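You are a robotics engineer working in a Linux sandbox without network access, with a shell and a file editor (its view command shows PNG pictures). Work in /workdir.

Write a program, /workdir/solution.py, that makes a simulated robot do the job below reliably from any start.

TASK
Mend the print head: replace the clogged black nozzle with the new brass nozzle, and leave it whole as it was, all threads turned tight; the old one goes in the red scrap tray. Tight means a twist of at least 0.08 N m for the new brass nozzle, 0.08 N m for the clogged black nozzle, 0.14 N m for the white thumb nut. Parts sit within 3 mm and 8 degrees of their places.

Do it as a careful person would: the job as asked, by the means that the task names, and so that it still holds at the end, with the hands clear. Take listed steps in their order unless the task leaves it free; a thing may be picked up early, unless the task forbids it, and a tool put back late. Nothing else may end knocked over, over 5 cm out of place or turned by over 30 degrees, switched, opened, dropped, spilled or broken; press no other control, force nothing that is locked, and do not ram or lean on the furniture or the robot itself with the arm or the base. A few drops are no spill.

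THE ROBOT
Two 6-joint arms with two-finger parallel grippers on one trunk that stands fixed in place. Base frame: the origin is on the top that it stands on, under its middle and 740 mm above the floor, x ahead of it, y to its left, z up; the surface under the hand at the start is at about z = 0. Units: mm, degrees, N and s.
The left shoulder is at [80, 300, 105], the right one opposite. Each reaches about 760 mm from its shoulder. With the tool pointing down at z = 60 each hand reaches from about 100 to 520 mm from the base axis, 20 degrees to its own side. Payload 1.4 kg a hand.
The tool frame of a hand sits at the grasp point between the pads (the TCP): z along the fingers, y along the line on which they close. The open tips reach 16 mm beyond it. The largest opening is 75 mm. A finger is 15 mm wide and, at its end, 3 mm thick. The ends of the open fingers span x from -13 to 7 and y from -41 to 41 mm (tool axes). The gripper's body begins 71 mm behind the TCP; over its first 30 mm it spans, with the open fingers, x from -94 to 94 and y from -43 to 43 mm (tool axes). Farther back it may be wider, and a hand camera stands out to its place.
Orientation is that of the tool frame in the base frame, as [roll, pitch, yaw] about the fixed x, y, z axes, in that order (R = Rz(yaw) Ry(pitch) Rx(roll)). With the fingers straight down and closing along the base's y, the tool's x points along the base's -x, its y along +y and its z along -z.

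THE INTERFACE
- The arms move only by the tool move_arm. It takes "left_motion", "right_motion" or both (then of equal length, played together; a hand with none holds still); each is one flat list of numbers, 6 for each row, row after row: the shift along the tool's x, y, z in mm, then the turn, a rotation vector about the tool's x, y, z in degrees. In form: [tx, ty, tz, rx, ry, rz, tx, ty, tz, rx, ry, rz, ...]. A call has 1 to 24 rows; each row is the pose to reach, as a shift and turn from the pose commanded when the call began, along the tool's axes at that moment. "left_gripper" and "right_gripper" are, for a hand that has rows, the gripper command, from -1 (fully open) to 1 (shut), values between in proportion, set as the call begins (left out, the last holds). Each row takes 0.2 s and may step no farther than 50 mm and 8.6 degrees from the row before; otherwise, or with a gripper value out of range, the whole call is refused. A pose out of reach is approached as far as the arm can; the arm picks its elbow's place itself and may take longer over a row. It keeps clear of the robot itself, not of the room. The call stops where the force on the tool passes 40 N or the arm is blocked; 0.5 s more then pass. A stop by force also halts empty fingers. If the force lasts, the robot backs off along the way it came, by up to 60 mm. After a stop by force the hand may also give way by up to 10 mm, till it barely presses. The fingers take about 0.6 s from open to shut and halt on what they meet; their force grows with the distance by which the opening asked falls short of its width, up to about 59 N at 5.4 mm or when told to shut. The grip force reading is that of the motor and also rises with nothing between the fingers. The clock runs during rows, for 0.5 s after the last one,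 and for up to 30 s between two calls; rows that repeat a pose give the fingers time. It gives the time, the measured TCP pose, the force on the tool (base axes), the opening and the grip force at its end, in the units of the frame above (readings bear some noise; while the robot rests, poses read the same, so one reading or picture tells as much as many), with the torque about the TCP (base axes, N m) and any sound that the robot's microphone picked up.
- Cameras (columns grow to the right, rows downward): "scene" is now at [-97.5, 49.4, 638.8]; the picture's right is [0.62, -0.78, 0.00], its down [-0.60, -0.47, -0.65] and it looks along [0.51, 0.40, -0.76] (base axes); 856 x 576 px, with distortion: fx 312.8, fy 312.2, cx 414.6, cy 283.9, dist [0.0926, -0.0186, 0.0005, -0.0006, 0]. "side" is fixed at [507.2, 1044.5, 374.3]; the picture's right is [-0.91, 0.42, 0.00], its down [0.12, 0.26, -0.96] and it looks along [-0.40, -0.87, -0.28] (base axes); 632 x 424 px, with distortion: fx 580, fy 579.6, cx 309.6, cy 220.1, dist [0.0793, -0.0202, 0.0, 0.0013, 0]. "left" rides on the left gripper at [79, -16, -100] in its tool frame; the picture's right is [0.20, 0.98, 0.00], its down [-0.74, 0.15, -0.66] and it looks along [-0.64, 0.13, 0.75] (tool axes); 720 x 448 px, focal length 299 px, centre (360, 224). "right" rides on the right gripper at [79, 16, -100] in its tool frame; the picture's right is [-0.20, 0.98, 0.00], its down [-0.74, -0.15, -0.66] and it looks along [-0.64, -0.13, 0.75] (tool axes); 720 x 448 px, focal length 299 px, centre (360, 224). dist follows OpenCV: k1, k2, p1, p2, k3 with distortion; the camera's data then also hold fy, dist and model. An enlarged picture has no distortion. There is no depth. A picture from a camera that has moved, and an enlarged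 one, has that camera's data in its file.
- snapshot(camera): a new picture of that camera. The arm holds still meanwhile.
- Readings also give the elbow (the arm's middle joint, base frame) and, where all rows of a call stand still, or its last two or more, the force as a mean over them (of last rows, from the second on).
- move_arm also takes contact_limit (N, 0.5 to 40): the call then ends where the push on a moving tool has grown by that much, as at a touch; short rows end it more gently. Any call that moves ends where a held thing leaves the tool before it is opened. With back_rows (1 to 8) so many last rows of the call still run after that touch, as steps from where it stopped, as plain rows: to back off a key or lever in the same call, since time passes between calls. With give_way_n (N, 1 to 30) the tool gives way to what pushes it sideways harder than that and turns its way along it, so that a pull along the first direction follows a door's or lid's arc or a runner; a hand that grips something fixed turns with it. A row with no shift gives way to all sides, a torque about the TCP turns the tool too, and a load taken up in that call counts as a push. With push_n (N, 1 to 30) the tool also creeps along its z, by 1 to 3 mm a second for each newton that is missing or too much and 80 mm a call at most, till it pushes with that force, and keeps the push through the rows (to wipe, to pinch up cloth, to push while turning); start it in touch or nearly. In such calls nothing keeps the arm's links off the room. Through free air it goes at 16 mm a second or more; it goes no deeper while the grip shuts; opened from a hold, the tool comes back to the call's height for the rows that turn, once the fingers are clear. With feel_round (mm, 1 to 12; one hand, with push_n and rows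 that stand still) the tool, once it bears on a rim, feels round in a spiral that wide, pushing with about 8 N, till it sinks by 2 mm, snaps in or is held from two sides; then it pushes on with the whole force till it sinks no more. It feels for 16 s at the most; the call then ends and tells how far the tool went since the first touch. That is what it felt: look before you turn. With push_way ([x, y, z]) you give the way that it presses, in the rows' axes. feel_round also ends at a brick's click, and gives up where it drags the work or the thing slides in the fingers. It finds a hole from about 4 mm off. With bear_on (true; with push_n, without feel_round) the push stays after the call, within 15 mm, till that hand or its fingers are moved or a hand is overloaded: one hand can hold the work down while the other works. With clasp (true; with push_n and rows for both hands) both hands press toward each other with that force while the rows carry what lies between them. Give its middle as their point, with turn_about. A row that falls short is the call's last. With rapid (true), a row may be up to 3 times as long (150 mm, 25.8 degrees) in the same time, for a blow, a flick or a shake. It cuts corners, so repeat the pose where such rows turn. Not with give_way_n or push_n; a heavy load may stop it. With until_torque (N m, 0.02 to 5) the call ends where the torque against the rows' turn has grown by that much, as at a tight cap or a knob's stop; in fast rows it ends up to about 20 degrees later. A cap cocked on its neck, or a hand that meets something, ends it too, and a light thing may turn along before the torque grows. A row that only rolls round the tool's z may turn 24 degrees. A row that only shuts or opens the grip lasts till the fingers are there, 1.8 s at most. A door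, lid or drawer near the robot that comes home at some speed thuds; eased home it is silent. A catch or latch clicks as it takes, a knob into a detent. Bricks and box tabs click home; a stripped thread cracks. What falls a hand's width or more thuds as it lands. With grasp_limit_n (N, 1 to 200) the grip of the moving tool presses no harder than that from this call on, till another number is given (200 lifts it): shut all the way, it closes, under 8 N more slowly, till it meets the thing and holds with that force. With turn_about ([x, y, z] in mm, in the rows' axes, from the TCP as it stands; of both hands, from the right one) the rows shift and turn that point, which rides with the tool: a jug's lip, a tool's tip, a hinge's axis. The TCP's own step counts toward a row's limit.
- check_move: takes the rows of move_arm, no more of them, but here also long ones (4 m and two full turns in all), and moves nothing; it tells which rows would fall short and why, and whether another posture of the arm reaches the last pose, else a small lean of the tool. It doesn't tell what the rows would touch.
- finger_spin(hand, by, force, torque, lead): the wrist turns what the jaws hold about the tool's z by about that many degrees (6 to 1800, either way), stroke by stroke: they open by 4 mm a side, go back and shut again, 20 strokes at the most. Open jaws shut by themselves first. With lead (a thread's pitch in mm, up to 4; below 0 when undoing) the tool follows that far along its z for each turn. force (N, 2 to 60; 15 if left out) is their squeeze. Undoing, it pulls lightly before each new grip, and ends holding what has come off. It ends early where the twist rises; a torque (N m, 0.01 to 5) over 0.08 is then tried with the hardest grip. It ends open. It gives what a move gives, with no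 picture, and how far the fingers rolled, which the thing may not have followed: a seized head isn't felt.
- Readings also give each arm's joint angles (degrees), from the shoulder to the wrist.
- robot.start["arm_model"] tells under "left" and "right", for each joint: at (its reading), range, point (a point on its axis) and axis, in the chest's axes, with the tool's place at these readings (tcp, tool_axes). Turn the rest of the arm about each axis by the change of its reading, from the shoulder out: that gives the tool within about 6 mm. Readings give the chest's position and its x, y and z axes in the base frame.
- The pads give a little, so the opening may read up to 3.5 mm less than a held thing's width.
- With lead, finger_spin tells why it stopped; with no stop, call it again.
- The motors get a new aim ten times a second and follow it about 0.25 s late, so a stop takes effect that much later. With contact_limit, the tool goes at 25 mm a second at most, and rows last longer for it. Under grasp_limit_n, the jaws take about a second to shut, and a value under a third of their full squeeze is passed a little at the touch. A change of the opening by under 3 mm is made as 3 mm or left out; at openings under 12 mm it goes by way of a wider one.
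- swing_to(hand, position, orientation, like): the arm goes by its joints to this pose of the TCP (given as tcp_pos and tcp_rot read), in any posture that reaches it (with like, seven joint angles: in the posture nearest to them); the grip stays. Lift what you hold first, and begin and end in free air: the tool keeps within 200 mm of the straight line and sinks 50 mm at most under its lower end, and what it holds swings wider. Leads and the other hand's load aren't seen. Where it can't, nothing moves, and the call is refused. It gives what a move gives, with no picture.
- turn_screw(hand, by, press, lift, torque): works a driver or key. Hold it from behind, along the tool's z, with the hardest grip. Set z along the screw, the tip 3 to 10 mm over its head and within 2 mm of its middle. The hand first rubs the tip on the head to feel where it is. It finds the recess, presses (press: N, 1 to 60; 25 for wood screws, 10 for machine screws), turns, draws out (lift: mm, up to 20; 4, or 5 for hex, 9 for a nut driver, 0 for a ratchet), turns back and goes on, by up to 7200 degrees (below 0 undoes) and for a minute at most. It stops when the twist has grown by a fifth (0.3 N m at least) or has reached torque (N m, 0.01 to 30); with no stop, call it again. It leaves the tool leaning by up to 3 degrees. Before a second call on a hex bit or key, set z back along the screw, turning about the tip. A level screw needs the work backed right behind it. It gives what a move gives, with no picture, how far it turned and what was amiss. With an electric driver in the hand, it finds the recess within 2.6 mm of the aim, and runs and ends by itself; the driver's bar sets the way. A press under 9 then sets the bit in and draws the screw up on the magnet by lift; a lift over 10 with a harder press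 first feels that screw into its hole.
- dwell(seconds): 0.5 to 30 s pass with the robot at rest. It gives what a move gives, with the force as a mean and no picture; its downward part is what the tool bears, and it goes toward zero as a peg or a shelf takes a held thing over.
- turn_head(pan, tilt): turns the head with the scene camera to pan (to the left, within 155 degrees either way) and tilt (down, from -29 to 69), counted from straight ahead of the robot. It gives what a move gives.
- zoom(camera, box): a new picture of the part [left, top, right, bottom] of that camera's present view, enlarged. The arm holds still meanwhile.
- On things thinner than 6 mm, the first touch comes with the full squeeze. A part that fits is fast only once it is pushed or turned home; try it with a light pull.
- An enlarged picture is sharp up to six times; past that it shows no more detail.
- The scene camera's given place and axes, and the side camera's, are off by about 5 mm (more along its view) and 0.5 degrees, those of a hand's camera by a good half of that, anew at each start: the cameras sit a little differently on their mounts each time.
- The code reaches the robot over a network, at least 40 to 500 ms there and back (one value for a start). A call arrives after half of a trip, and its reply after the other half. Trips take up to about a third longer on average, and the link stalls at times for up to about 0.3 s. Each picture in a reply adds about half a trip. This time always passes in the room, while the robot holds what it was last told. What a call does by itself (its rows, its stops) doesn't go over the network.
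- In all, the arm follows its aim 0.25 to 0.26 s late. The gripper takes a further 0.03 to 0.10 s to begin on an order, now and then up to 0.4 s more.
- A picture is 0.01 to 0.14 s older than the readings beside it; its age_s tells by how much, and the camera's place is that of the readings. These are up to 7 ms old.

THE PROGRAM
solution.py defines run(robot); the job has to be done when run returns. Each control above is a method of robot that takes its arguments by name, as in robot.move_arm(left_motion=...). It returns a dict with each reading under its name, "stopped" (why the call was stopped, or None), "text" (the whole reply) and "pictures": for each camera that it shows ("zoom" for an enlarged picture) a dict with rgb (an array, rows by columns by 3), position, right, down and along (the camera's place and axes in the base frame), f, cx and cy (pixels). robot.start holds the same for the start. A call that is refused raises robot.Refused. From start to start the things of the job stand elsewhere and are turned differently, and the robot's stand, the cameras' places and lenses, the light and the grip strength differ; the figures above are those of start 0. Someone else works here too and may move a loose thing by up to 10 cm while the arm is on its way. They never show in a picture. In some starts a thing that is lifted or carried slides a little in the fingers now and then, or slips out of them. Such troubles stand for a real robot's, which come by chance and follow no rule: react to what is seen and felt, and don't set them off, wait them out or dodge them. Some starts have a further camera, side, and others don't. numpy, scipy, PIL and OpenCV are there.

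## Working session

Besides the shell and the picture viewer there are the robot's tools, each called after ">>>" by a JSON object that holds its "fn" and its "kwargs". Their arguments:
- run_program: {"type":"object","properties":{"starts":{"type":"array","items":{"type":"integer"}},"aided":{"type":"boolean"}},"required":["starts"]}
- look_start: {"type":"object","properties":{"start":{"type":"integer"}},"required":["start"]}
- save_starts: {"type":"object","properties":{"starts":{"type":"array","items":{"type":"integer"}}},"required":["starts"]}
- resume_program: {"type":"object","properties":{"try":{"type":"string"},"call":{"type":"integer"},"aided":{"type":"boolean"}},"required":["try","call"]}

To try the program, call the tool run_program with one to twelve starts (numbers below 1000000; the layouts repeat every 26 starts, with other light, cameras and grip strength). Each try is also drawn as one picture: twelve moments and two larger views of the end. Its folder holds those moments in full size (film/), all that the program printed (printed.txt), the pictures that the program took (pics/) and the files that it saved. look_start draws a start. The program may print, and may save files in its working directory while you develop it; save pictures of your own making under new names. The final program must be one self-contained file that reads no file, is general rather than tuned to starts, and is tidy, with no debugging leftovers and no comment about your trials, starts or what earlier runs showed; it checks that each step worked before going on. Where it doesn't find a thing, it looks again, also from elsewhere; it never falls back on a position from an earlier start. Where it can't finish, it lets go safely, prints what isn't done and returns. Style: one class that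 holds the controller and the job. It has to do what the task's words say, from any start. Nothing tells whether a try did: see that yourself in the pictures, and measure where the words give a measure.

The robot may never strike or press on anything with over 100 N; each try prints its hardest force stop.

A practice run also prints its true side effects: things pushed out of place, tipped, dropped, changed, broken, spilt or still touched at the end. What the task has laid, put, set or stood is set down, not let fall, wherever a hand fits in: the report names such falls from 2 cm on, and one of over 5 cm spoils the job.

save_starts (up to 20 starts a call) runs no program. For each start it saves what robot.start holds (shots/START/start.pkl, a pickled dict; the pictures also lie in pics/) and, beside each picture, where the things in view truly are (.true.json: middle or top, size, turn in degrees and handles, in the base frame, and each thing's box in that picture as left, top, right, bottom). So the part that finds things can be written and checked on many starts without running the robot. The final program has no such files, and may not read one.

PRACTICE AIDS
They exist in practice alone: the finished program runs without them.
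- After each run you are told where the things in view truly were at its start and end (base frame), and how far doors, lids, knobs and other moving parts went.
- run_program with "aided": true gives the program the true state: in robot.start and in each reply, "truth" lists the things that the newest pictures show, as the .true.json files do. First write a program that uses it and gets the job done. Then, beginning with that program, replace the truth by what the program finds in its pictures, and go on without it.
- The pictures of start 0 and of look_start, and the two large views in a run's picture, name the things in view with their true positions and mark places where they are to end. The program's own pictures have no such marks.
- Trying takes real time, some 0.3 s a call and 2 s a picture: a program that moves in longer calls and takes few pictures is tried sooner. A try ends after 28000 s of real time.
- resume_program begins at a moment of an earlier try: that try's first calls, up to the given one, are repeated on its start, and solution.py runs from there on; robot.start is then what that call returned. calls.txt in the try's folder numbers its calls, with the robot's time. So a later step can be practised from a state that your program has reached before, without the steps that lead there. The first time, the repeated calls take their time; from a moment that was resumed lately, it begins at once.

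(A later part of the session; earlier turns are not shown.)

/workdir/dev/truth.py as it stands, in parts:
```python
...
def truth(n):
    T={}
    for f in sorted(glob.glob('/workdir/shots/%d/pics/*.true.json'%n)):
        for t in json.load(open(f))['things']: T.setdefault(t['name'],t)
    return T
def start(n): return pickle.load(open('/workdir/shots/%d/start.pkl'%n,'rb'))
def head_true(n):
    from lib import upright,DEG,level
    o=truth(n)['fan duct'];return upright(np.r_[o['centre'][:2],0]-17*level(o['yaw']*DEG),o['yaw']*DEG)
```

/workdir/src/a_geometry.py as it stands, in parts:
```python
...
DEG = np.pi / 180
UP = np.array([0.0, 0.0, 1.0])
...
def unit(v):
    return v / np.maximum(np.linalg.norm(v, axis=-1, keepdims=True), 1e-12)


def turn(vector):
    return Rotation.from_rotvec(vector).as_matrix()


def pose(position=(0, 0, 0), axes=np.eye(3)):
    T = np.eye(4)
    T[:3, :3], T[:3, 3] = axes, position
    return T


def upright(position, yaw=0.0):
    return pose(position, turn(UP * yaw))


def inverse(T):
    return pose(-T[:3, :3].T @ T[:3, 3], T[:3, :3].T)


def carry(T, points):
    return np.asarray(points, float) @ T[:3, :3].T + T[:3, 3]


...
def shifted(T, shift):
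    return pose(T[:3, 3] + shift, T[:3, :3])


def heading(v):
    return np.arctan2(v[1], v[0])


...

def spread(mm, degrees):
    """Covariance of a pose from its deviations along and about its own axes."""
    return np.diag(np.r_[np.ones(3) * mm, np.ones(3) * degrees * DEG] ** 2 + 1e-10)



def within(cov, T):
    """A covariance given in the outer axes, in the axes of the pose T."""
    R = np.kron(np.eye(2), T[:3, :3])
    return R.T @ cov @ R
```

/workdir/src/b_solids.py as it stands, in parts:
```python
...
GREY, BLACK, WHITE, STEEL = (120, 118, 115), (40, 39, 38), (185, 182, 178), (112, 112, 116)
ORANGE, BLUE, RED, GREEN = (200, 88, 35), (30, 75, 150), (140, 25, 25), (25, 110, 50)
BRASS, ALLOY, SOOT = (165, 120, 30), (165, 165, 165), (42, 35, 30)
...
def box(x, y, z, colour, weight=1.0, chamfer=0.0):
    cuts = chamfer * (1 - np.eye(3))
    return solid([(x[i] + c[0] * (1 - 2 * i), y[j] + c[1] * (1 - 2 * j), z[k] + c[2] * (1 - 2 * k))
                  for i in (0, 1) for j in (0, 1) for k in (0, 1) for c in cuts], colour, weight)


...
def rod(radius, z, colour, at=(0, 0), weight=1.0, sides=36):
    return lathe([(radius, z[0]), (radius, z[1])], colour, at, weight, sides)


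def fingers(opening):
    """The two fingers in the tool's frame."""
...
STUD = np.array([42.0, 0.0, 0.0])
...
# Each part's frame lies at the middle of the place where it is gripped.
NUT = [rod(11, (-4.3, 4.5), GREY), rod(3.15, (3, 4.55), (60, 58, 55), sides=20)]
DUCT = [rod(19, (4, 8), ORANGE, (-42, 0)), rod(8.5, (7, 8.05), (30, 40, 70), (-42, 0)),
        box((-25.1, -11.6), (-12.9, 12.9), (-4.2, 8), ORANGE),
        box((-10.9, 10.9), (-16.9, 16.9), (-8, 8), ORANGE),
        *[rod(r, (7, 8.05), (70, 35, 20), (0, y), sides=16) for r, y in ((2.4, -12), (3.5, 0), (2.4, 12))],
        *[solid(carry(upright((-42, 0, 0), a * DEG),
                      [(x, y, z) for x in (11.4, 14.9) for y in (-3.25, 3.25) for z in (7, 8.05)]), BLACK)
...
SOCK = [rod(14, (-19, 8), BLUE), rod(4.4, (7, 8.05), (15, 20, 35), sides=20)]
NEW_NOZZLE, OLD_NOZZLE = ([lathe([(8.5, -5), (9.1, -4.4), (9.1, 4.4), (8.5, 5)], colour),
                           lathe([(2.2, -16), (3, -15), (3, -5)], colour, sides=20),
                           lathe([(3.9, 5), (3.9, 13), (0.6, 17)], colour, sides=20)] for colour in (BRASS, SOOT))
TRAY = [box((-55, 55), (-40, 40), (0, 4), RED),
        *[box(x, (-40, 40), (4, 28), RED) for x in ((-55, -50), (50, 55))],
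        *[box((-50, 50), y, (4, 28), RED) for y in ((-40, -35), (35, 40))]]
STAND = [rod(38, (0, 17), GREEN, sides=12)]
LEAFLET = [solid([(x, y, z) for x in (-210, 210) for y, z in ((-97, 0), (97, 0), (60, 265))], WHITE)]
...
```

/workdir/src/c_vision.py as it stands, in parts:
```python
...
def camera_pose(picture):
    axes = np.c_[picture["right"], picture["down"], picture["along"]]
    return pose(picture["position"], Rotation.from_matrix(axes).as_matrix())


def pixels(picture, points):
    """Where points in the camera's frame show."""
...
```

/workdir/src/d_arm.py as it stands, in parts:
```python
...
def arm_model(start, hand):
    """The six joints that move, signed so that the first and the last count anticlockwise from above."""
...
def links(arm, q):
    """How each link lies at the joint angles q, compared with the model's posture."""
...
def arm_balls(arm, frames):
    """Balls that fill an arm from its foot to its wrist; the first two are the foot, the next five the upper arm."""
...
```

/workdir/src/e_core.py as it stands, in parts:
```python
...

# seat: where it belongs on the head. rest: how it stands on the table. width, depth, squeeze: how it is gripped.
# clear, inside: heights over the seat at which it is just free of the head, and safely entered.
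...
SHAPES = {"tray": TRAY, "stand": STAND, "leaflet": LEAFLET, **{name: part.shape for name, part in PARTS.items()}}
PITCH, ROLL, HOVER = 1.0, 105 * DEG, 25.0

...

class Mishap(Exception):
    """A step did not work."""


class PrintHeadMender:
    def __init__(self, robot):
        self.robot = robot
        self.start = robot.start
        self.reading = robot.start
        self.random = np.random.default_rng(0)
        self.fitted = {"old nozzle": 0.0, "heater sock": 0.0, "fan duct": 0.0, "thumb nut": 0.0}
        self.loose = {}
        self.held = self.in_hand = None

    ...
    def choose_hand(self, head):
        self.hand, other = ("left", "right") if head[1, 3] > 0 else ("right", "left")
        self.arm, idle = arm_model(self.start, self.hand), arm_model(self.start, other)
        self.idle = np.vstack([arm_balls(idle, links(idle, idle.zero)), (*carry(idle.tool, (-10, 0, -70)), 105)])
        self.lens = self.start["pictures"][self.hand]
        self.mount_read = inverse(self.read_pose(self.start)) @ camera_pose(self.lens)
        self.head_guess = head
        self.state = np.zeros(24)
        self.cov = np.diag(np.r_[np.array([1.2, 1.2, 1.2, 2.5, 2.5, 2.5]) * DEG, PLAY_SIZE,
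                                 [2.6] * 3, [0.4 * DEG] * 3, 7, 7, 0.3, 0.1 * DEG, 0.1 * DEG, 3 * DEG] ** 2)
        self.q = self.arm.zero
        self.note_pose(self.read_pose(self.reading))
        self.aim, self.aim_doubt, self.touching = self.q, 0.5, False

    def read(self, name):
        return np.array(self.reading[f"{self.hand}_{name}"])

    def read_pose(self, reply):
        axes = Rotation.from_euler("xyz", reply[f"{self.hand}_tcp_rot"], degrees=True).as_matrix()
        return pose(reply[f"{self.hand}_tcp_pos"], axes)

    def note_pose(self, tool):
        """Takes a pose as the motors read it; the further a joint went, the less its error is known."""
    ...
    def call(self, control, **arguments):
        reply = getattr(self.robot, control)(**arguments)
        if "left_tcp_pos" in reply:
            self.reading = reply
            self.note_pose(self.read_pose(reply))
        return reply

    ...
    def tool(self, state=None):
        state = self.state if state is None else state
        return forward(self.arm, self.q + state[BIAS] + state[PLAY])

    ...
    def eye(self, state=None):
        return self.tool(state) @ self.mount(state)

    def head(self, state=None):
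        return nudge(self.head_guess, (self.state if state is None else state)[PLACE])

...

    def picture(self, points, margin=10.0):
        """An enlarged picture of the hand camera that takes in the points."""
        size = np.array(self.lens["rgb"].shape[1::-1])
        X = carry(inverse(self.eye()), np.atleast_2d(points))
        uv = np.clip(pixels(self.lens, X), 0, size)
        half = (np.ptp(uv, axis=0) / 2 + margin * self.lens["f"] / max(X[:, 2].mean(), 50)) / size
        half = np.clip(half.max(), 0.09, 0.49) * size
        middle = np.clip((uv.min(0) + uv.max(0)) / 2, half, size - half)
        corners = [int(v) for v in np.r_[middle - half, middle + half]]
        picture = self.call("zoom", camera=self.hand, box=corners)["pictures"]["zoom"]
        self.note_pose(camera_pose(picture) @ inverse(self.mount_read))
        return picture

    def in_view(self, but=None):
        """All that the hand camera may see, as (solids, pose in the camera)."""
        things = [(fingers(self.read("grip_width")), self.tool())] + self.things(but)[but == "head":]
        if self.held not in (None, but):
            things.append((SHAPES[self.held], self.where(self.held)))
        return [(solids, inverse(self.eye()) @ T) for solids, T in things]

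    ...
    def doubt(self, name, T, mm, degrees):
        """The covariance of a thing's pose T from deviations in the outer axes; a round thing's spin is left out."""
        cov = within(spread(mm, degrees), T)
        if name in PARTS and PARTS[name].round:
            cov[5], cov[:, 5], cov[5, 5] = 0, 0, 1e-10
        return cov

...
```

```bash
cd /workdir; cat src/g_job.py; cat dev/lib.py; cat dev/truth.py; cat solution.py; cat dev/lg dev/mont.py
```

```text
    # ------------------------------------------------------------ taking and setting down

    def grips(self, name):
        """Ways to take a part as it now lies: (cost, tool pose in the part's frame, width)."""
        part, up = PARTS[name], self.where(name)[2, :3]
        if up[2] > 0.9:
            return [(0, pointing_down(UP * part.depth, yaw * DEG), part.width)
                    for yaw in range(0, 360, 10 if part.round else 180)]
        down, grips = -unit(up * [1, 1, 0]), []
        for camera, tilt in product((UP, -UP, np.cross(UP, down), np.cross(down, UP)), np.arange(-30, 46, 5) * DEG):
            lowest = max(x * np.sin(tilt) + z * np.cos(tilt) for x, z in ((6.4, 13), (-5.8, 14.3)))
            axes = np.c_[camera, np.cross(down, camera), down] @ turn([0, -tilt, 0])
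            grip = pose(-axes @ [0.5, 0, (lowest - 6.3) / np.cos(tilt)], axes)
            grips.append((2 * abs(tilt), grip, part.width) if camera[2] else (4 + 2 * abs(tilt), shifted(grip, UP / 2), 33))
        return grips

    def choose_grip(self, name, grips):
        """The best of the grips that there is room for, as (tool pose in the part's frame, width, opening), or None."""
        for width, slack in product(sorted({grip[2] for grip in grips}), (14, 8)):
            choice = self.best([(cost, self.where(name) @ grip, grip) for cost, grip, w in grips if w == width],
                               self.room(width + slack, but=name), HOVER)
            if choice:
                return choice[2], width, width + slack
        return None

    def reach_round(self, name, grip, opening, look):
        """Brings the open fingers round a part."""
        self.set_grip(opening)
        self.go(shifted(self.where(name) @ grip, UP * HOVER))
        look()
        self.line_up(lambda: shifted(self.where(name) @ grip, UP * HOVER), look, 1.2)
        for _ in range(3):
            self.sink((self.tool() - self.where(name) @ grip)[2, 3], 2.5, contact_limit=12)
            look()
            miss = (self.tool() - self.where(name) @ grip)[:3, 3]
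            if abs(miss[2]) < 1.2:
                break
        if np.abs(miss).max() > 3:
            raise Mishap(f"the fingers do not get round the {name}")

    def shut_on(self, name, width, force):
        self.set_grip(0, force)
        self.touching = True
        if not -3 < self.read("grip_width") - width < 1.2:
            raise Mishap(f"the fingers did not shut on the {name}")

    def note_held(self, name):
        """From now on the part goes with the hand; the fingers have drawn it to their middle."""
        T = inverse(self.tool()) @ self.where(name)
        k = np.abs(T[1, :3]).argmax() if not PARTS[name].round or abs(T[1, 2]) > 0.7 else None
        if k is None:
            T[:3, :3] = turn(np.cross(T[:3, 2], unit(T[:3, 2] * [1, 0, 1]))) @ T[:3, :3]
        else:
            T[:3, :3] = turn(np.cross(T[:3, k], [0, np.sign(T[1, k]), 0])) @ T[:3, :3]
        T[1, 3] = 0
        self.fitted.pop(name, None)
        self.loose.pop(name, None)
        self.held, self.in_hand, self.gripped = name, T, T

    def release(self, slack=12):
        self.held = None
        self.set_grip(self.read("grip_width") + slack)
        self.touching = False

    def pick_up(self, name, grip, width, opening):
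        def look():
            if not self.see_loose(name):
                raise Mishap(f"the {name} is no longer where it was")
        self.reach_round(name, grip, opening, look)
        self.shut_on(name, width, PARTS[name].squeeze)
        self.note_held(name)
        self.sink(-HOVER, 5)
        self.touching = False

    def spots(self, need):
        """Free places on the table round the print head, the nearest first."""
        grid = np.array([(x, y, 0.0) for x in range(-300, 301, 20) for y in range(-120, 161, 20)])
        points = carry(self.head(), grid)
        reach = np.linalg.norm((points - self.arm.points[0])[:, :2], axis=1)
        free = (reach > 120 + need / 2) & (reach < 430)
        for solids, T in self.things() + [(MAST, np.eye(4))]:
            local = carry(inverse(T), points + 5 * UP)
            for s in solids:
                free &= (local @ s.fence[:, :3].T + s.fence[:, 3]).max(1) > need
        cost = np.linalg.norm(grid - STUD / 2, axis=1) / 100 + np.abs(reach - 270) / 100
        return sorted(zip(cost[free], points[free] * [1, 1, 0]), key=lambda spot: spot[0])

    def set_down(self, places):
        """Sets the held part down in the best of the places, given as (cost, its pose)."""
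        name = self.held
        choice = self.best([(cost, shifted(T, UP) @ inverse(self.in_hand)) for cost, T in places],
                           self.room(self.read("grip_width") + 12), HOVER)
        if choice is None:
            raise Mishap(f"there is no room to set the {name} down")
        self.go(shifted(choice[1], UP * 15))
        self.touching = True
        for _ in range(3):
            self.sink((self.tool() - choice[1])[2, 3] + 5, contact_limit=6)
            if (self.tool() - choice[1])[2, 3] < 3:
                break
        self.loose[name] = shifted(self.where(name), UP * (choice[1] - self.tool())[2, 3] - UP)
        self.release()
        self.sink(-HOVER, 4)

    def park(self):
        name, part = self.held, PARTS[self.held]
        middle = np.array([0 if part.round else -25, 0, 0])
        self.set_down([(cost, upright(spot, yaw * DEG) @ shifted(part.rest, -middle))
                       for cost, spot in self.spots(50 if part.round else 70)[:12] for yaw in range(0, 360, 20)])
        self.see_loose(name)

    # ------------------------------------------------------------ threads

    def roll_range(self, name):
        """The widest range through which the open hand can roll round a part on the print head."""
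        gap, at = self.room(PARTS[name].width + 13, but=name), self.where(name)[:3, 3] + UP * PARTS[name].depth
        rolls = np.linspace(-ROLL, ROLL, 22)
        free = [self.leeway(q) > 0.5 and gap(q) > -1 for roll in rolls for q in [posture(self.arm, self.rolled(at, roll))]]
        runs = [[roll for roll, _ in run] for ok, run in groupby(zip(rolls, free), lambda pair: pair[1]) if ok]
        run = max(runs, key=len, default=[])
        if len(run) < 4:
            raise Mishap(f"there is no room to turn the {name}")
        return run[0], run[-1]

    def stroke(self, name, first, last, force):
        """Grips a part on its thread at one roll of the hand and turns it to the other."""
        def at(roll, rise=0.0):
            return self.rolled(self.where(name)[:3, 3] + UP * (PARTS[name].depth + rise), roll)
        self.set_grip(PARTS[name].width + 13)
        self.touching = False
        self.move(at(first), turning=16, rapid=True)
        self.see_fitted(name, 1.0)
        self.move(at(first))
        self.shut_on(name, PARTS[name].width, force)
        rise = PITCH * (last - first) / (2 * np.pi)
        self.move(at(last, rise), turning=12, rapid=True)
        self.fitted[name] = float(np.clip(self.fitted[name] + rise, 0, PARTS[name].inside))

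    def start_turning(self, name, roll):
        grip = inverse(self.where(name)) @ self.rolled(self.where(name)[:3, 3] + UP * PARTS[name].depth, roll)
        self.reach_round(name, grip, PARTS[name].width + 13, lambda: self.see_fitted(name))

    def comes_away(self, name):
        """Pulls lightly at the gripped part, and further if it gives; tells whether it came."""
        start = self.tool()[2, 3]
        for pulls, least in ((1, 1.5), (2, 5.0)):
            self.sink(-4.5, 2)
            if self.tool()[2, 3] - start < least:
                self.sink(4.5 * pulls, 4)
                return False
        self.fitted[name] += self.tool()[2, 3] - start
        return True

    def unscrew(self, name):
        low, high = self.roll_range(name)
        self.start_turning(name, low)
        for _ in range(int(14 * 2 * np.pi / (high - low))):
            self.stroke(name, low, high, 45)
            if self.fitted[name] > 2.5 and self.comes_away(name):
                return
        raise Mishap(f"the {name} does not come off its thread")

    def tighten(self, name):
        part, (low, high), twists = PARTS[name], self.roll_range(name), []
        self.start_turning(name, high)
        for _ in range(int(14 * 2 * np.pi / (high - low))):
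            self.stroke(name, high, low, part.squeeze)
            twists.append(self.read("torque")[2])
            if self.fitted[name] < 1.2 and twists[-1] - np.median(twists[:3]) > 1.2 * part.tight:
                break
        else:
            raise Mishap(f"the {name} does not come tight")
        self.release(13)
        self.sink(-HOVER, 4)

    # ------------------------------------------------------------ the steps

    def take_off(self, name):
        part = PARTS[name]
        if part.tight:
            self.unscrew(name)
        else:
            choice = self.choose_grip(name, self.grips(name))
            if choice is None:
                raise Mishap(f"there is no room to grip the {name}")
            self.reach_round(name, choice[0], choice[2], self.see_head)
            self.shut_on(name, part.width, part.squeeze)
        self.note_held(name)
        for _ in range(3):
            short = part.clear + 8 - (self.where(name) - self.seat(name))[2, 3]
            if short < 4:
                break
            self.sink(-short, 2.5)
        self.touching = False
        self.see_held()

    def fitting(self, name, in_hand):
        """The turn about its seat at which a part so held is best put on the print head, or None."""
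        part = PARTS[name]
        height = 4 if part.tight else 1
        choice = self.best([(0, self.seat(name, height) @ upright((0, 0, 0), yaw) @ inverse(in_hand), yaw)
                            for yaw in np.arange(0, 360, 10 if part.round else 360) * DEG],
                           self.room(part.width + 8, but=name, load=False), part.clear + 8 - height)
        return choice and choice[2:]

    def fetch(self, name):
        """Takes up a loose part so that it can be fitted; one that lies awkwardly is first laid out better."""
        for _ in range(3):
            choice = self.choose_grip(name, self.fitting_grips(name))
            if choice:
                return self.pick_up(name, *choice)
            self.lay_out(name)
        raise Mishap(f"the {name} cannot be taken so that it can be fitted")

    def fitting_grips(self, name):
        grips = self.grips(name)
        if self.where(name)[2, 2] <= 0.9:
            grips = [(abs(grip[2, 2] + 0.65), grip, width) for _, grip, width in grips if grip[2, 2] < -0.55 and grip[2, 0] > 0]
        elif PARTS[name].round:
            return grips
        return [grip for grip in grips if self.fitting(name, inverse(grip[1]))]

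    def lay_out(self, name):
        choice = self.choose_grip(name, self.grips(name))
        if choice is None:
            raise Mishap(f"there is no room to grip the {name}")
        up = self.where(name)[2, :3] * [1, 1, 0]
        stance = pose(9 * UP, np.array([UP, np.cross(unit(up), UP), unit(up)]))
        self.pick_up(name, *choice)
        places = []
        for cost, spot in self.spots(50)[:12]:
            for yaw in np.radians(np.arange(-50, 51, 25)):
                self.loose[name], self.held = upright(spot, heading(self.arm.points[0] - spot) + yaw) @ stance, None
                tilted = [grip for grip in self.grips(name) if -0.66 < grip[1][2, 2] < -0.62 and grip[1][2, 0] > 0]
                if self.choose_grip(name, tilted):
                    places.append((cost + abs(yaw), self.loose[name]))
        self.held = name
        self.loose.pop(name, None)
        self.set_down(places)
        self.see_loose(name, 8)

    def put_on(self, name):
        part, choice = PARTS[name], self.fitting(name, self.in_hand)
        if choice is None:
            raise Mishap(f"there is no room to fit the {name}")

        def over(height):
            return self.seat(name, height) @ upright((0, 0, 0), choice[0]) @ inverse(self.in_hand)

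        def look():
            self.see_held(self.see_head())
            return (self.where(name) - self.seat(name))[2, 3]

        self.go(over(part.clear + 12))
        look()
        for _ in range(5):
            self.line_up(lambda: over(part.clear + 3), look, 0.6)
            self.touching = True
            before, height = np.inf, part.clear + 3
            while part.inside <= height < before - 1.5:
                self.sink(height - part.entry + 2.5, contact_limit=13)
                before, height = height, look()
            if height < part.inside:
                break
            self.sink(height - part.clear - 5, 3)
            self.touching = False
        else:
            raise Mishap(f"the {name} does not go on")
        self.fitted[name] = height
        self.release(10)
        self.sink(-HOVER, 4)
        self.see_fitted(name)
        if part.tight:
            self.tighten(name)

    def mend(self):
        for name in ("thumb nut", "fan duct", "heater sock"):
            self.take_off(name)
            self.park()
        self.take_off("old nozzle")
        self.set_down([(0, self.loose["tray"] @ upright(4 * UP, yaw * DEG) @ PARTS["old nozzle"].rest) for yaw in range(0, 360, 15)])
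        for name in ("new nozzle", "heater sock", "fan duct", "thumb nut"):
            self.fetch(name)
            self.put_on(name)
"dev access to the source parts + logging"
import glob,pickle,sys,os,time
import linecache
_src=''.join(open(_f).read() for _f in sorted(glob.glob('/workdir/src/*.py')))
linecache.cache['ALL']=(len(_src),None,_src.splitlines(True),'ALL')
exec(compile(_src,'ALL','exec'))
np.set_printoptions(precision=2,suppress=True,linewidth=200)
T00=time.time()
K=np.array([1,1,1,1/DEG,1/DEG,1/DEG])
def draw(p,fits):
    im=p['rgb'].copy()
    for f in fits:
        for u,g in zip(pixels(p,carry(f.pose,f.edges.points)),f.found):
            im[int(np.clip(u[1],0,im.shape[0]-1)),int(np.clip(u[0],0,im.shape[1]-1))]=(0,255,0) if g>.4 else (255,0,255)
    return im
class Dev(PrintHeadMender):
    def __init__(s,robot):
        s.n=0;s.ncall=0;s.truth={};s.log=open('log.txt','w',buffering=1)
        super().__init__(robot)
        for t in robot.start.get('truth',[]): s.truth[t['name']]=t
    def p(s,*a): print(*a,file=s.log)
    def call(s,control,**a):
        r=super().call(control,**a);s.ncall+=1
        for t in r.get('truth',[]): s.truth[t['name']]=t
        if 'left_tcp_pos' in r and hasattr(s,'hand'):
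            T=inverse(s.head())@s.tool()
            ex=[l for l in r['text'].split('\n') if not l.startswith(('stops so far','clock','left_','right_','chest','head pan','left joints','right joints'))]
            m=a.get(s.hand+'_motion')
            s.p('#%d %.0fs/%.0f'%(s.ncall,r['clock'],time.time()-T00),control,'%dr'%(len(m)//6) if m else '',{k.replace(s.hand+'_',''):(round(v,2) if isinstance(v,float) else v) for k,v in a.items() if 'motion' not in k and k!='hand'} or '',
              '-> p',T[:3,3].round(1),'z',(T[:2,2]/DEG).round(1),'j6 %.0f'%(s.q[5]/DEG),'F',s.read('force'),'Tz',s.read('torque')[2],'w',s.read('grip_width'),s.read('grasp_force'),*ex)
        return r
    def save(s,p,fits=(),tag=''):
        q={k:v for k,v in p.items() if isinstance(k,str)}
        if hasattr(s,'hand'): q.update(eye=s.eye(),tool=s.tool(),head=s.head(),mount=s.mount(),width=float(s.read('grip_width')),hand=s.hand,in_hand=s.in_hand,held=s.held,fitted=dict(s.fitted),q=s.q)
        q.update(tag=tag,fits=list(fits),truth=dict(s.truth));pickle.dump(q,open('p%03d.pkl'%s.n,'wb'));s.n+=1
    def measure(s,picture,solids,predict,own_cov,others,least=.35):
        g=predict(s.state);f=super().measure(picture,solids,predict,own_cov,others,least);tag=sys._getframe(1).f_code.co_name
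        s.p('  pic',s.n,tag,'score %.2f n %d'%(f.score,len(f.found)),'surprise',(offset(g,f.pose)*K).round(1));s.save(picture,[f],tag);return f
    def shot(s,points,margin=10,tag=''):
        p=s.picture(np.atleast_2d(points),margin);s.p('  pic',s.n,tag);s.save(p,tag=tag);return p
    def side(s,at,half=45,tag='side',cam='side'):
        p=s.start['pictures'][cam];Hh,W=p['rgb'].shape[:2];u=pixels(p,carry(inverse(camera_pose(p)),[at]))[0]
        k=min(half*p['f']/np.linalg.norm(np.array(at)-p['position']),Hh/2-1);kw=k*W/Hh;u=np.clip(u,[kw,k],[W-kw,Hh-k])
        p=s.call('zoom',camera=cam,box=[int(u[0]-kw),int(u[1]-k),int(u[0]+kw),int(u[1]+k)])['pictures']['zoom'];s.p('  pic',s.n,tag);s.save(p,tag=tag)
    def tr(s,name):
        t=s.truth.get(name);s.p('  TRUTH',name,t and (t['centre'],t['yaw'],t['tilt'],t['foot_top_z']))
    def checkpoint(s,tag):
        d={k:v for k,v in vars(s).items() if k not in('robot','log')};pickle.dump(d,open('ck_%s.pkl'%tag,'wb'));s.p('CHECKPOINT',tag,'call',s.ncall)
    def restore(s,run,tag):
        d=pickle.load(open(glob.glob('/workdir/runs/%s/ck_%s.pkl'%(run,tag))[0],'rb'));vars(s).update(d);s.n=0
        if isinstance(s.fitted,list):
            N={'nut':'thumb nut','duct':'fan duct','sock':'heater sock'};s.fitted={N.get(k,k):0.0 for k in s.fitted}
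            h,st,cv,q,aim,rd=s.head_guess,s.state,s.cov,s.q,s.aim,s.reading;s.choose_hand(h);s.state,s.cov,s.q,s.aim=st,cv,q,aim
    def note_fit(s,picture,f):
        tag=sys._getframe(1).f_code.co_name
        s.p('  pic',s.n,tag,'score %.2f n %d'%(f.score,len(f.found)),*(('moved',(offset(s.gripped,s.mount()@f.pose)*K).round(1),'rel',(offset(s.seat(s.held),s.eye()@f.pose)*K)[:5].round(1)) if tag=='see_held' else ('at',carry(inverse(s.head()),(s.eye()@f.pose)[:3,3]).round(1))));s.save(picture,[f],tag)
    def true_pose(s,name):
        t=s.truth[TN[name]];c=np.array(t['centre']);y=t['yaw']*DEG
        if name in('tray','stand','leaflet'): return upright(c*[1,1,0],y)
        if name=='fan duct': return upright(c*[1,1,0]+25*level(y),y)@PARTS[name].rest
        R=turn(UP*(y+NY))@turn([0,t['tilt']*DEG,0])
        if t['tilt']<10: return upright(c*[1,1,0],0)@PARTS[name].rest
        return pose(c-.5*R[:,2],R)
    def cheat(s,n):
        import truth as TR
        s.truth={**TR.truth(n%26),**s.truth}
        for k in ('tray','stand','leaflet','new nozzle'):
            if TN[k] in s.truth: s.loose[k]=s.true_pose(k)
NY=0
TN={'tray':'red scrap tray','stand':'nozzle stand','leaflet':'print head leaflet','new nozzle':'new brass nozzle','old nozzle':'clogged black nozzle','thumb nut':'white thumb nut','fan duct':'fan duct','heater sock':'heater sock'}
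def _wrap(name):
    f=getattr(PrintHeadMender,name)
    def g(s,*a,**k):
        s.p('>>',name,*[x if isinstance(x,str) else round(float(x),2) for x in a if isinstance(x,(str,float,int))])
        if name in CK: s.checkpoint('%s_%d'%(name,s.ncall))
        return f(s,*a,**k)
    setattr(Dev,name,g)
CK=('take_off','fetch','put_on','tighten','park')
for _n in CK+('unscrew','set_down','pick_up','lay_out','stroke'):
    if hasattr(PrintHeadMender,_n): _wrap(_n)
import json,glob,pickle,numpy as np
def truth(n):
    T={}
    for f in sorted(glob.glob('/workdir/shots/%d/pics/*.true.json'%n)):
        for t in json.load(open(f))['things']: T.setdefault(t['name'],t)
    return T
def start(n): return pickle.load(open('/workdir/shots/%d/start.pkl'%n,'rb'))
def head_true(n):
    from lib import upright,DEG,level
    o=truth(n)['fan duct'];return upright(np.r_[o['centre'][:2],0]-17*level(o['yaw']*DEG),o['yaw']*DEG)
import sys;sys.path.insert(0,'/workdir/dev')
from lib import *
import traceback
def run(robot):
    s=Dev(robot);s.restore('024_start14','fetch_369')
    try:
        n='heater sock';s.set_grip(14);at=lambda h:s.rolled(s.seat(n)[:3,3]+UP*(8+14.3+h),30*DEG)
        s.move(at(8));s.see_fitted(n);s.line_up(lambda:at(3),lambda:s.see_fitted(n),1);s.touching=True
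        s.sink(4)
        for k in range(5):
            s.sink(1.5);s.see_fitted(n);s.tr(n)
        s.sink(-25,4);s.touching=False;s.see_fitted(n)
        for n in ('fan duct','thumb nut'):
            s.fetch(n);s.put_on(n);s.tr(TN[n])
        s.checkpoint('done')
    except Exception: s.p(traceback.format_exc())
#!/bin/bash
# last run's log (or run glob $1)
d=$(ls -dt /workdir/runs/${1:-*}* | head -1); echo $d; sed 's/  */ /g; s/\[ /[/g; s/\. / /g; s/\.\]/]/g; s/move_arm //; s/-0 /0 /g' $d/log.txt
import sys,pickle,glob,cv2,numpy as np
def mont(ims,out='/workdir/v/a.png',cols=2,w=None):
    if w: ims=[cv2.resize(i,(w,i.shape[0]*w//i.shape[1]),interpolation=cv2.INTER_AREA) for i in ims]
    h=max(i.shape[0] for i in ims);w=max(i.shape[1] for i in ims);rows=-(-len(ims)//cols)
    M=np.zeros((rows*h,cols*w,3),np.uint8)
    for k,i in enumerate(ims): M[k//cols*h:k//cols*h+i.shape[0],k%cols*w:k%cols*w+i.shape[1]]=i
    cv2.imwrite(out,M[...,::-1])
def load(run,n):
    r,s=(str(run)+':*').split(':')[:2]
    return pickle.load(open(glob.glob('/workdir/runs/%03d_start%s/p%03d.pkl'%(int(r),s,n))[0],'rb'))
if __name__=='__main__':
    sys.path.insert(0,'/workdir/dev');from lib import draw
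    run=sys.argv[1];cols=int(sys.argv[2]);w=int(sys.argv[3]);ims=[]
    for a in sys.argv[4:]:
        for n in (range(int(a.split('-')[0]),int(a.split('-')[1])+1) if '-' in a else [int(a)]):
            p=load(run,n);i=draw(p,p.get('fits',[]));cv2.putText(i,'%d %s'%(n,p.get('tag','')),(5,25),0,.8,(255,255,0),2);ims.append(i)
    mont(ims,cols=cols,w=w)
```

View /workdir/start0/pics/000_scene.png

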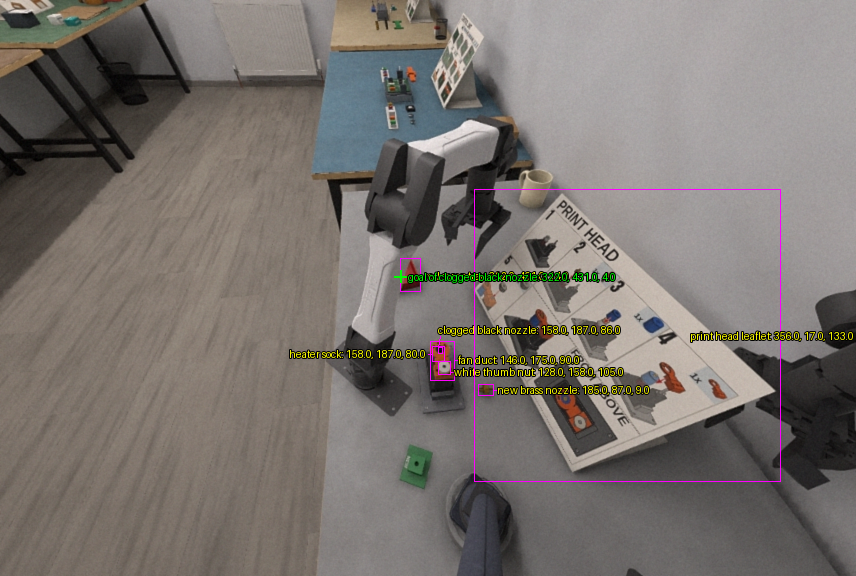

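```bash
cd /workdir; python3 -c "
import sys;sys.path.insert(0,'dev')
from lib import *
import truth as TR
t=TR.truth(0)
for k,v in t.items(): print(k,{a:b for a,b in v.items() if a not in('name','box')})
for n in range(26):
    H=TR.head_true(n);t=TR.truth(n);s=TR.start(n)
    def f(k):
        if k not in t: return '-'
        c=carry(inverse(H),t[k]['centre']);return '(%4d %4d %3d y%4d t%3d)'%(*c,(t[k]['yaw']-heading(H[:3,0])/DEG+180)%360-180,t[k].get('tilt',0))
    print(n,H[:2,3].round(),round(heading(H[:3,0])/DEG),'noz',f('new brass nozzle'),'tray',f('red scrap tray'),'stand',f('nozzle stand'),list(s['pictures']),s['head pan, tilt'],[k for k in t if k not in TR.truth(0)])
"
```

```text
fan duct {'centre': [146.0, 175.0, 90.0], 'size': [72.0, 38.0, 16.0], 'yaw': -135.0, 'tilt': 0, 'foot_top_z': [82.0, 98.0]}
new brass nozzle {'centre': [185.0, 87.0, 9.0], 'size': [18.0, 18.0, 33.0], 'yaw': 135.0, 'tilt': 90, 'foot_top_z': [0.0, 18.0]}
heater sock {'centre': [158.0, 187.0, 80.0], 'size': [28.0, 28.0, 27.0], 'yaw': -135.0, 'tilt': 0, 'foot_top_z': [66.0, 93.0]}
white thumb nut {'centre': [128.0, 158.0, 105.0], 'size': [22.0, 22.0, 13.0], 'yaw': -135.0, 'tilt': 0, 'foot_top_z': [98.0, 111.0]}
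clogged black nozzle {'centre': [158.0, 187.0, 86.0], 'size': [18.0, 18.0, 33.0], 'yaw': -135.0, 'tilt': 0, 'foot_top_z': [69.0, 102.0]}
red scrap tray inside {'top': [322.0, 431.0, 4.0], 'size': [100.0, 70.0], 'yaw': -124.0}
red scrap tray {'centre': [322.0, 431.0, 14.0], 'size': [110.0, 80.0, 28.0], 'yaw': -124.0, 'tilt': 0, 'foot_top_z': [0.0, 28.0]}
print head leaflet {'centre': [356.0, 17.0, 133.0], 'size': [420.0, 193.0, 265.0], 'yaw': -126.0, 'tilt': 0, 'foot_top_z': [0.0, 265.0]}
brass brush {'centre': [52.0, -505.0, 9.0], 'size': [160.0, 14.0, 18.0], 'yaw': -123.0, 'tilt': 0, 'foot_top_z': [0.0, 18.0]}
0 [158. 187.] -135 noz (  51   89   9 y -90 t 90) tray (-288  -56  14 y  11 t  0) stand - ['scene', 'right', 'left', 'side'] [38.3, 49.7] []
1 [299. 329.] -135 noz ( 209  -26   9 y 113 t 90) tray (-262  -72  14 y -10 t  0) stand ( 253   50   9 y   7 t  0) ['scene', 'right', 'left', 'side'] [18.3, 48.0] ['nozzle stand']
2 [ 308. -337.] -45 noz (  -5  -82   9 y  83 t 90) tray (-301   38  14 y -26 t  0) stand ( 197   47   9 y  31 t  0) ['scene', 'right', 'left', 'side'] [-31.4, 55.3] ['mug', 'nozzle stand']
3 [158. 187.] -135 noz ( 115  -93   9 y -87 t 90) tray (-170  -37  14 y -19 t  0) stand ( 137   36   9 y -11 t  0) ['scene', 'right', 'left', 'side'] [43.6, 67.8] ['nozzle stand']
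4 [129.  94.] -90 noz ( 138  -39   9 y 137 t 90) tray (-314   93  14 y  32 t  0) stand ( 232   48   9 y  -1 t  0) ['scene', 'right', 'left', 'side'] [34.7, 59.3] ['nozzle stand']
5 [ 308. -337.] -45 noz (  17  -92   9 y 113 t 90) tray (-330  -18  14 y  -5 t  0) stand ( 197 -116   9 y  32 t  0) ['scene', 'right', 'left', 'side'] [-49.3, 59.4] ['mug', 'nozzle stand']
6 [ 308. -337.] -45 noz ( 217   61   9 y 136 t 90) tray (-306   30  14 y   1 t  0) stand ( 239  -91   9 y  20 t  0) ['scene', 'right', 'left', 'side'] [-24.0, 56.1] ['mug', 'nozzle stand']
7 [ 87. 117.] -135 noz (  -4  -33  17 y -18 t 90) tray (-252   47  14 y  18 t  0) stand - ['scene', 'right', 'left', 'side'] [27.2, 59.5] ['mug']
8 [ 308. -337.] -45 noz ( 213   42   9 y  18 t 90) tray (-234   -2  14 y   2 t  0) stand ( 210  -62   9 y -10 t  0) ['scene', 'right', 'left', 'side'] [-49.6, 59.7] ['mug', 'nozzle stand']
9 [158. 187.] -135 noz ( 138   31   9 y  17 t 90) tray (-189   29  14 y -12 t  0) stand ( 154  -26   9 y   5 t  0) ['scene', 'right', 'left', 'side'] [14.5, 61.1] ['nozzle stand']
10 [158. 187.] -135 noz ( 215  150   9 y 172 t 90) tray ( -72   90  14 y  -6 t  0) stand - ['scene', 'right', 'left', 'side'] [5.6, 57.6] []
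11 [129.  94.] -90 noz ( 122   67   9 y -56 t 90) tray (-305  104  14 y -31 t  0) stand ( 240  -74   9 y  11 t  0) ['scene', 'right', 'left', 'side'] [45.2, 68.5] ['nozzle stand', 'mug']
12 [299. 329.] -135 noz (  53   56  10 y 114 t123) tray (-223  -84  14 y  -1 t  0) stand ( 181   70   9 y  33 t  0) ['scene', 'right', 'left', 'side'] [19.3, 55.2] ['nozzle stand']
13 [158. 187.] -135 noz ( 109 -101   9 y  28 t 90) tray (-308  -55  14 y  32 t  0) stand ( 142   12   9 y   5 t  0) ['scene', 'right', 'left', 'side'] [52.0, 57.6] ['nozzle stand']
14 [299. 329.] -135 noz (-112  -48   9 y -55 t 90) tray (-225   13  14 y -30 t  0) stand ( 175  -35   9 y   3 t  0) ['scene', 'right', 'left', 'side'] [37.3, 50.4] ['nozzle stand']
15 [299. 329.] -135 noz ( -16   98   9 y  56 t 90) tray (-238   33  14 y -20 t  0) stand ( 225  -12   9 y -30 t  0) ['scene', 'right', 'left', 'side'] [26.4, 56.2] ['nozzle stand']
16 [299. 329.] -135 noz ( 240    2   9 y -22 t 90) tray (-278  -29  14 y  30 t  0) stand ( 146   36   9 y -35 t  0) ['scene', 'right', 'left', 'side'] [37.1, 47.4] ['nozzle stand']
17 [ 308. -337.] -45 noz (  84  -91   9 y -40 t 90) tray (-297   33  14 y  38 t  0) stand ( 212    0   9 y  -5 t  0) ['scene', 'right', 'left', 'side'] [-22.0, 57.9] ['mug', 'nozzle stand']
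18 [158. 187.] -135 noz ( -15   35  17 y-141 t 90) tray (-184   16  14 y  38 t  0) stand ( 144   62   9 y -10 t  0) ['scene', 'right', 'left', 'side'] [21.2, 59.1] ['nozzle stand']
19 [ 166. -196.] -45 noz ( 219  -98   9 y  12 t 90) tray (-265  174  14 y -38 t  0) stand ( 205  -11   9 y -17 t  0) ['scene', 'right', 'left', 'side'] [-8.0, 65.4] ['nozzle stand', 'mug']
20 [ 272. -302.] -45 noz (  -4   58   9 y-177 t 90) tray (-184   36  14 y  27 t  0) stand ( 130   42   9 y  -2 t  0) ['scene', 'right', 'left', 'side'] [-35.9, 58.1] ['nozzle stand', 'mug']
21 [ 308. -337.] -45 noz (  91   99   9 y-166 t 90) tray ( -86   74  14 y  16 t  0) stand (  82 -130   9 y -24 t  0) ['scene', 'right', 'left', 'side'] [-41.4, 43.4] ['mug', 'nozzle stand']
22 [ 308. -337.] -45 noz ( 241    0   9 y-110 t 90) tray (-245  115  14 y  -1 t  0) stand ( 101  -84   9 y  -4 t  0) ['scene', 'right', 'left', 'side'] [-14.4, 56.0] ['mug', 'nozzle stand']
23 [ 308. -337.] -45 noz ( 154   82   9 y   8 t 90) tray (-306   21  14 y  40 t  0) stand ( 259   41   9 y  16 t  0) ['scene', 'right', 'left', 'side'] [-20.3, 60.5] ['mug', 'nozzle stand']
24 [408. 237.] 45 noz ( 152   90   9 y-162 t 90) tray (-294   12  14 y -17 t  0) stand ( 181   -9   9 y -36 t  0) ['scene', 'right', 'left', 'side'] [-0.2, 49.7] ['nozzle stand']
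25 [ 308. -337.] -45 noz ( 202 -135   9 y  78 t 90) tray (-294   39  14 y  37 t  0) stand (  98  -79   9 y  26 t  0) ['scene', 'right', 'left', 'side'] [-50.2, 61.2] ['mug', 'nozzle stand']
```

```bash
cd /workdir; cp -r src src_old1; python3 - <<'EOF'
import re
p='src/a_geometry.py';s=open(p).read()
s=s.replace('''def spread(mm, degrees):''','''def lifted(tool, height):
    """The tool pose raised as steeply as it can be without moving across its fingers."""
    return shifted(tool, height * unit(UP - tool[:3, 1] * tool[2, 1]))


def flattened(T):
    """The upright pose on the table under T."""
    return upright(T[:3, 3] * [1, 1, 0], heading(T[:3, 0]))


def spread(mm, degrees):''').replace('''1e-10)



def within''','''1e-10)


def within''')
open(p,'w').write(s)

p='src/b_solids.py';s=open(p).read()
s=s.replace('''NUT = [rod(11, (-4.3, 4.5), GREY), rod(3.15, (3, 4.55), (60, 58, 55), sides=20)]''',
'''NUT = [rod(11, (-4.3, 4.5), GREY), rod(3.15, (3, 4.55), (60, 58, 55), sides=20), rod(6, (-8.5, -4.3), GREY, weight=0)]''')
s=s.replace('''STAND = [rod(38, (0, 17), GREEN, sides=12)]''','''STAND = [box((-28, 28), (-22, 22), (0, 4), GREEN), box((-15, 15), (-12, 12), (4, 17), GREEN),
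         rod(3.5, (16, 17.05), (15, 35, 20), sides=16)]''')
s=s.replace("(140, 25, 25), (25, 110, 50)","(140, 25, 25), (45, 115, 62)").replace("ALLOY), \n","ALLOY),\n")
open(p,'w').write(s)

p='src/e_core.py';s=open(p).read()
a=s.index('# seat: where it belongs');b=s.index('PITCH, ROLL')
s=s[:a]+'''# colour, area: the patch that a thing makes in a picture. tilts: how it can lie, the way to set it down first.
THINGS = {
    "thumb nut": Bag(shape=NUT, round=True, colour=WHITE, area=450, tilts=(0, 90, 180)),
    "fan duct": Bag(shape=DUCT, round=False, colour=ORANGE, area=1400, tilts=(-13.5, 180)),
    "heater sock": Bag(shape=SOCK, round=True, colour=BLUE, area=800, tilts=(0, 90, 180)),
    "old nozzle": Bag(shape=OLD_NOZZLE, round=True, colour=SOOT, area=300, tilts=(90, 0, 60, 123)),
    "new nozzle": Bag(shape=NEW_NOZZLE, round=True, colour=BRASS, area=300, tilts=(90, 0, 60, 123)),
    "tray": Bag(shape=TRAY, round=False, colour=RED, area=8500, tilts=(0,)),
    "stand": Bag(shape=STAND, round=False, colour=GREEN, area=2400, tilts=(0,)),
    "leaflet": Bag(shape=LEAFLET)}
SHAPES = {name: thing.shape for name, thing in THINGS.items()}

# seat: where a part belongs on the head. width, depth: how it is gripped; squeeze: how hard it is carried.
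# clear, inside, entry: heights over the seat at which it is just free, safely entered, and as deep as it drops.
# tight: the twist that its thread needs.
NOZZLE = Bag(seat=pose(85 * UP), width=18, depth=12, squeeze=30, clear=11, inside=7.5, entry=3.5, tight=0.08)
PARTS = {
    "thumb nut": Bag(seat=pose(STUD + 106.5 * UP), width=22, depth=8.5, squeeze=30,
                     clear=9, inside=7.3, entry=5.5, tight=0.14),
    "fan duct": Bag(seat=pose(STUD + 90 * UP), width=34, depth=9, squeeze=30, clear=25, inside=3, entry=0, tight=None),
    "heater sock": Bag(seat=pose(85 * UP), width=28, depth=8, squeeze=3, clear=36, inside=8, entry=2, tight=None),
    "old nozzle": NOZZLE, "new nozzle": NOZZLE}
'''+s[b:]
s=s.replace('''class Mishap(Exception):''','''def resting(name, tilt):
    """The pose of a thing that lies on the table at this tilt, with its middle over the origin."""
    R = turn([0, tilt * DEG, 0])
    points = np.vstack([s.points for s in SHAPES[name]]) @ R.T
    middle = 0 if THINGS[name].round else (points[:, 0].min() + points[:, 0].max()) / 2
    return pose((-middle, 0, -points[:, 2].min()), R)


class Mishap(Exception):''')
a=s.index('    def picture(self, points');b=s.index('    def in_view(self')
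s=s[:a]+'''    def zoom(self, camera, lens, X, margin):
        """An enlarged picture of a camera that takes in the points X, given in its frame."""
        size = np.array(lens["rgb"].shape[1::-1])
        uv = np.clip(pixels(lens, X), 0, size)
        half = (np.ptp(uv, axis=0) / 2 + margin * lens["f"] / max(X[:, 2].mean(), 50)) / size
        half = np.clip(half.max(), 0.09, 0.49) * size
        middle = np.clip((uv.min(0) + uv.max(0)) / 2, half, size - half)
        corners = [int(v) for v in np.r_[middle - half, middle + half]]
        return self.call("zoom", camera=camera, box=corners)["pictures"]["zoom"]

    def snapshot(self, camera):
        return self.call("snapshot", camera=camera)["pictures"][camera]

    def picture(self, points, margin=10.0):
        picture = self.zoom(self.hand, self.lens, carry(inverse(self.eye()), np.atleast_2d(points)), margin)
        self.note_pose(camera_pose(picture) @ inverse(self.mount_read))
        return picture

'''+s[b:]
s=s.replace("if name in PARTS and PARTS[name].round:","if THINGS[name].round:")
s=s.replace('''        if "left_tcp_pos" in reply:
            self.reading = reply
            self.note_pose(self.read_pose(reply))''','''        if "left_tcp_pos" in reply and self.hand:
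            self.reading = reply
            self.note_pose(self.read_pose(reply))''').replace("self.held = self.in_hand = None","self.hand = self.held = self.in_hand = None")
s=s.replace('''self.hand, other = ("left", "right") if head[1, 3] > 0 else ("right", "left")
        self.arm, idle = arm_model(self.start, self.hand), arm_model(self.start, other)
        self.idle = np.vstack([arm_balls(idle, links(idle, idle.zero)), (*carry(idle.tool, (-10, 0, -70)), 105)])''',
'''self.hand, other = ("left", "right") if head[1, 3] > 0 else ("right", "left")
        self.arm, idle = arm_model(self.start, self.hand), arm_model(self.start, other)
        self.idle = np.vstack([arm_balls(idle, links(idle, idle.zero)), (*carry(idle.tool, (-10, 0, -70)), 105)])''')
open(p,'w').write(s)
EOF
cat dev/t10.py | head -60; cat runs/026_start14/printed.txt | head -30; ls runs/026_start14
```

```text
from dim2 import *
D=dict(st=107,sr=3,stip=1.9,pz=88,pr=2,ptip=1.2,px0=31.4,px1=52.4,py=16.5,pc=1.5,ptop=82,fr=12.5,fz=66,hr=10,hz=79,cr=9.3,cz=90,nr=4,nz=98,sk=14,skz=93,skh=4.6)
DARK=(45,36,30)
def make(D,key):
    d=Bag(**D)
    S=HEAD[:4]+HEAD[5:]+[box((d.px0,d.px1),(-d.py,d.py),(40,d.ptop),BLACK,chamfer=d.pc),lathe([(d.sr,82),(d.sr,d.st-1.5),(d.stip,d.st)],ALLOY,(42,0),2,24)]
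    S+=[lathe([(d.pr,82),(d.pr,d.pz-1),(d.ptip,d.pz)],ALLOY,(42,y),2,20) for y in(-12,12)]
    S+=[rod(d.fr,(64,d.fz),ALLOY),rod(d.hr,(66,d.hz),ALLOY),rod(d.cr,(d.hz,d.cz),DARK),lathe([(d.nr,90),(d.nr,d.nz),(.5,102)],DARK,sides=20)]
    if key=='sock': S+=[rod(d.sk,(66,d.skz),BLUE),rod(d.skh,(90,d.skz+.05),(15,20,35))]
    return S
V=[]
for n in (11,13,15,17,24,26,28,30,12,14,16,18,25,27,29,31):
    p=load('17:1',n);V.append([p,inverse(p['eye'])@p['head'],[(fingers(p['width']),inverse(p['mount']))],'sock' if n<20 else 'bare'])
D,F=dimfit(make,D,V,8)
mont([draw(V[i][0],[F[i]]) for i in (9,11,12,13,14,15)],cols=2)
calls.txt
ck_done.pkl
ck_fetch_389.pkl
ck_fetch_415.pkl
ck_put_on_398.pkl
ck_put_on_428.pkl
ck_tighten_443.pkl
film
film.png
log.txt
p000.pkl
p001.pkl
p002.pkl
p003.pkl
p004.pkl
p005.pkl
p006.pkl
p007.pkl
p008.pkl
p009.pkl
p010.pkl
p011.pkl
p012.pkl
p013.pkl
p014.pkl
p015.pkl
p016.pkl
p017.pkl
p018.pkl
p019.pkl
p020.pkl
p021.pkl
p022.pkl
p023.pkl
p024.pkl
p025.pkl
p026.pkl
p027.pkl
p028.pkl
p029.pkl
p030.pkl
p031.pkl
p032.pkl
p033.pkl
p034.pkl
p035.pkl
p036.pkl
p037.pkl
p038.pkl
p039.pkl
p040.pkl
p041.pkl
p042.pkl
p043.pkl
p044.pkl
p045.pkl
p046.pkl
p047.pkl
p048.pkl
p049.pkl
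p050.pkl
p051.pkl
p052.pkl
p053.pkl
p054.pkl
p055.pkl
p056.pkl
p057.pkl
p058.pkl
p059.pkl
p060.pkl
p061.pkl
p062.pkl
p063.pkl
p064.pkl
p065.pkl
p066.pkl
p067.pkl
p068.pkl
p069.pkl
p070.pkl
p071.pkl
p072.pkl
p073.pkl
p074.pkl
p075.pkl
p076.pkl
p077.pkl
p078.pkl
p079.pkl
p080.pkl
p081.pkl
p082.pkl
p083.pkl
p084.pkl
p085.pkl
pics
printed.txt
solution.py
```

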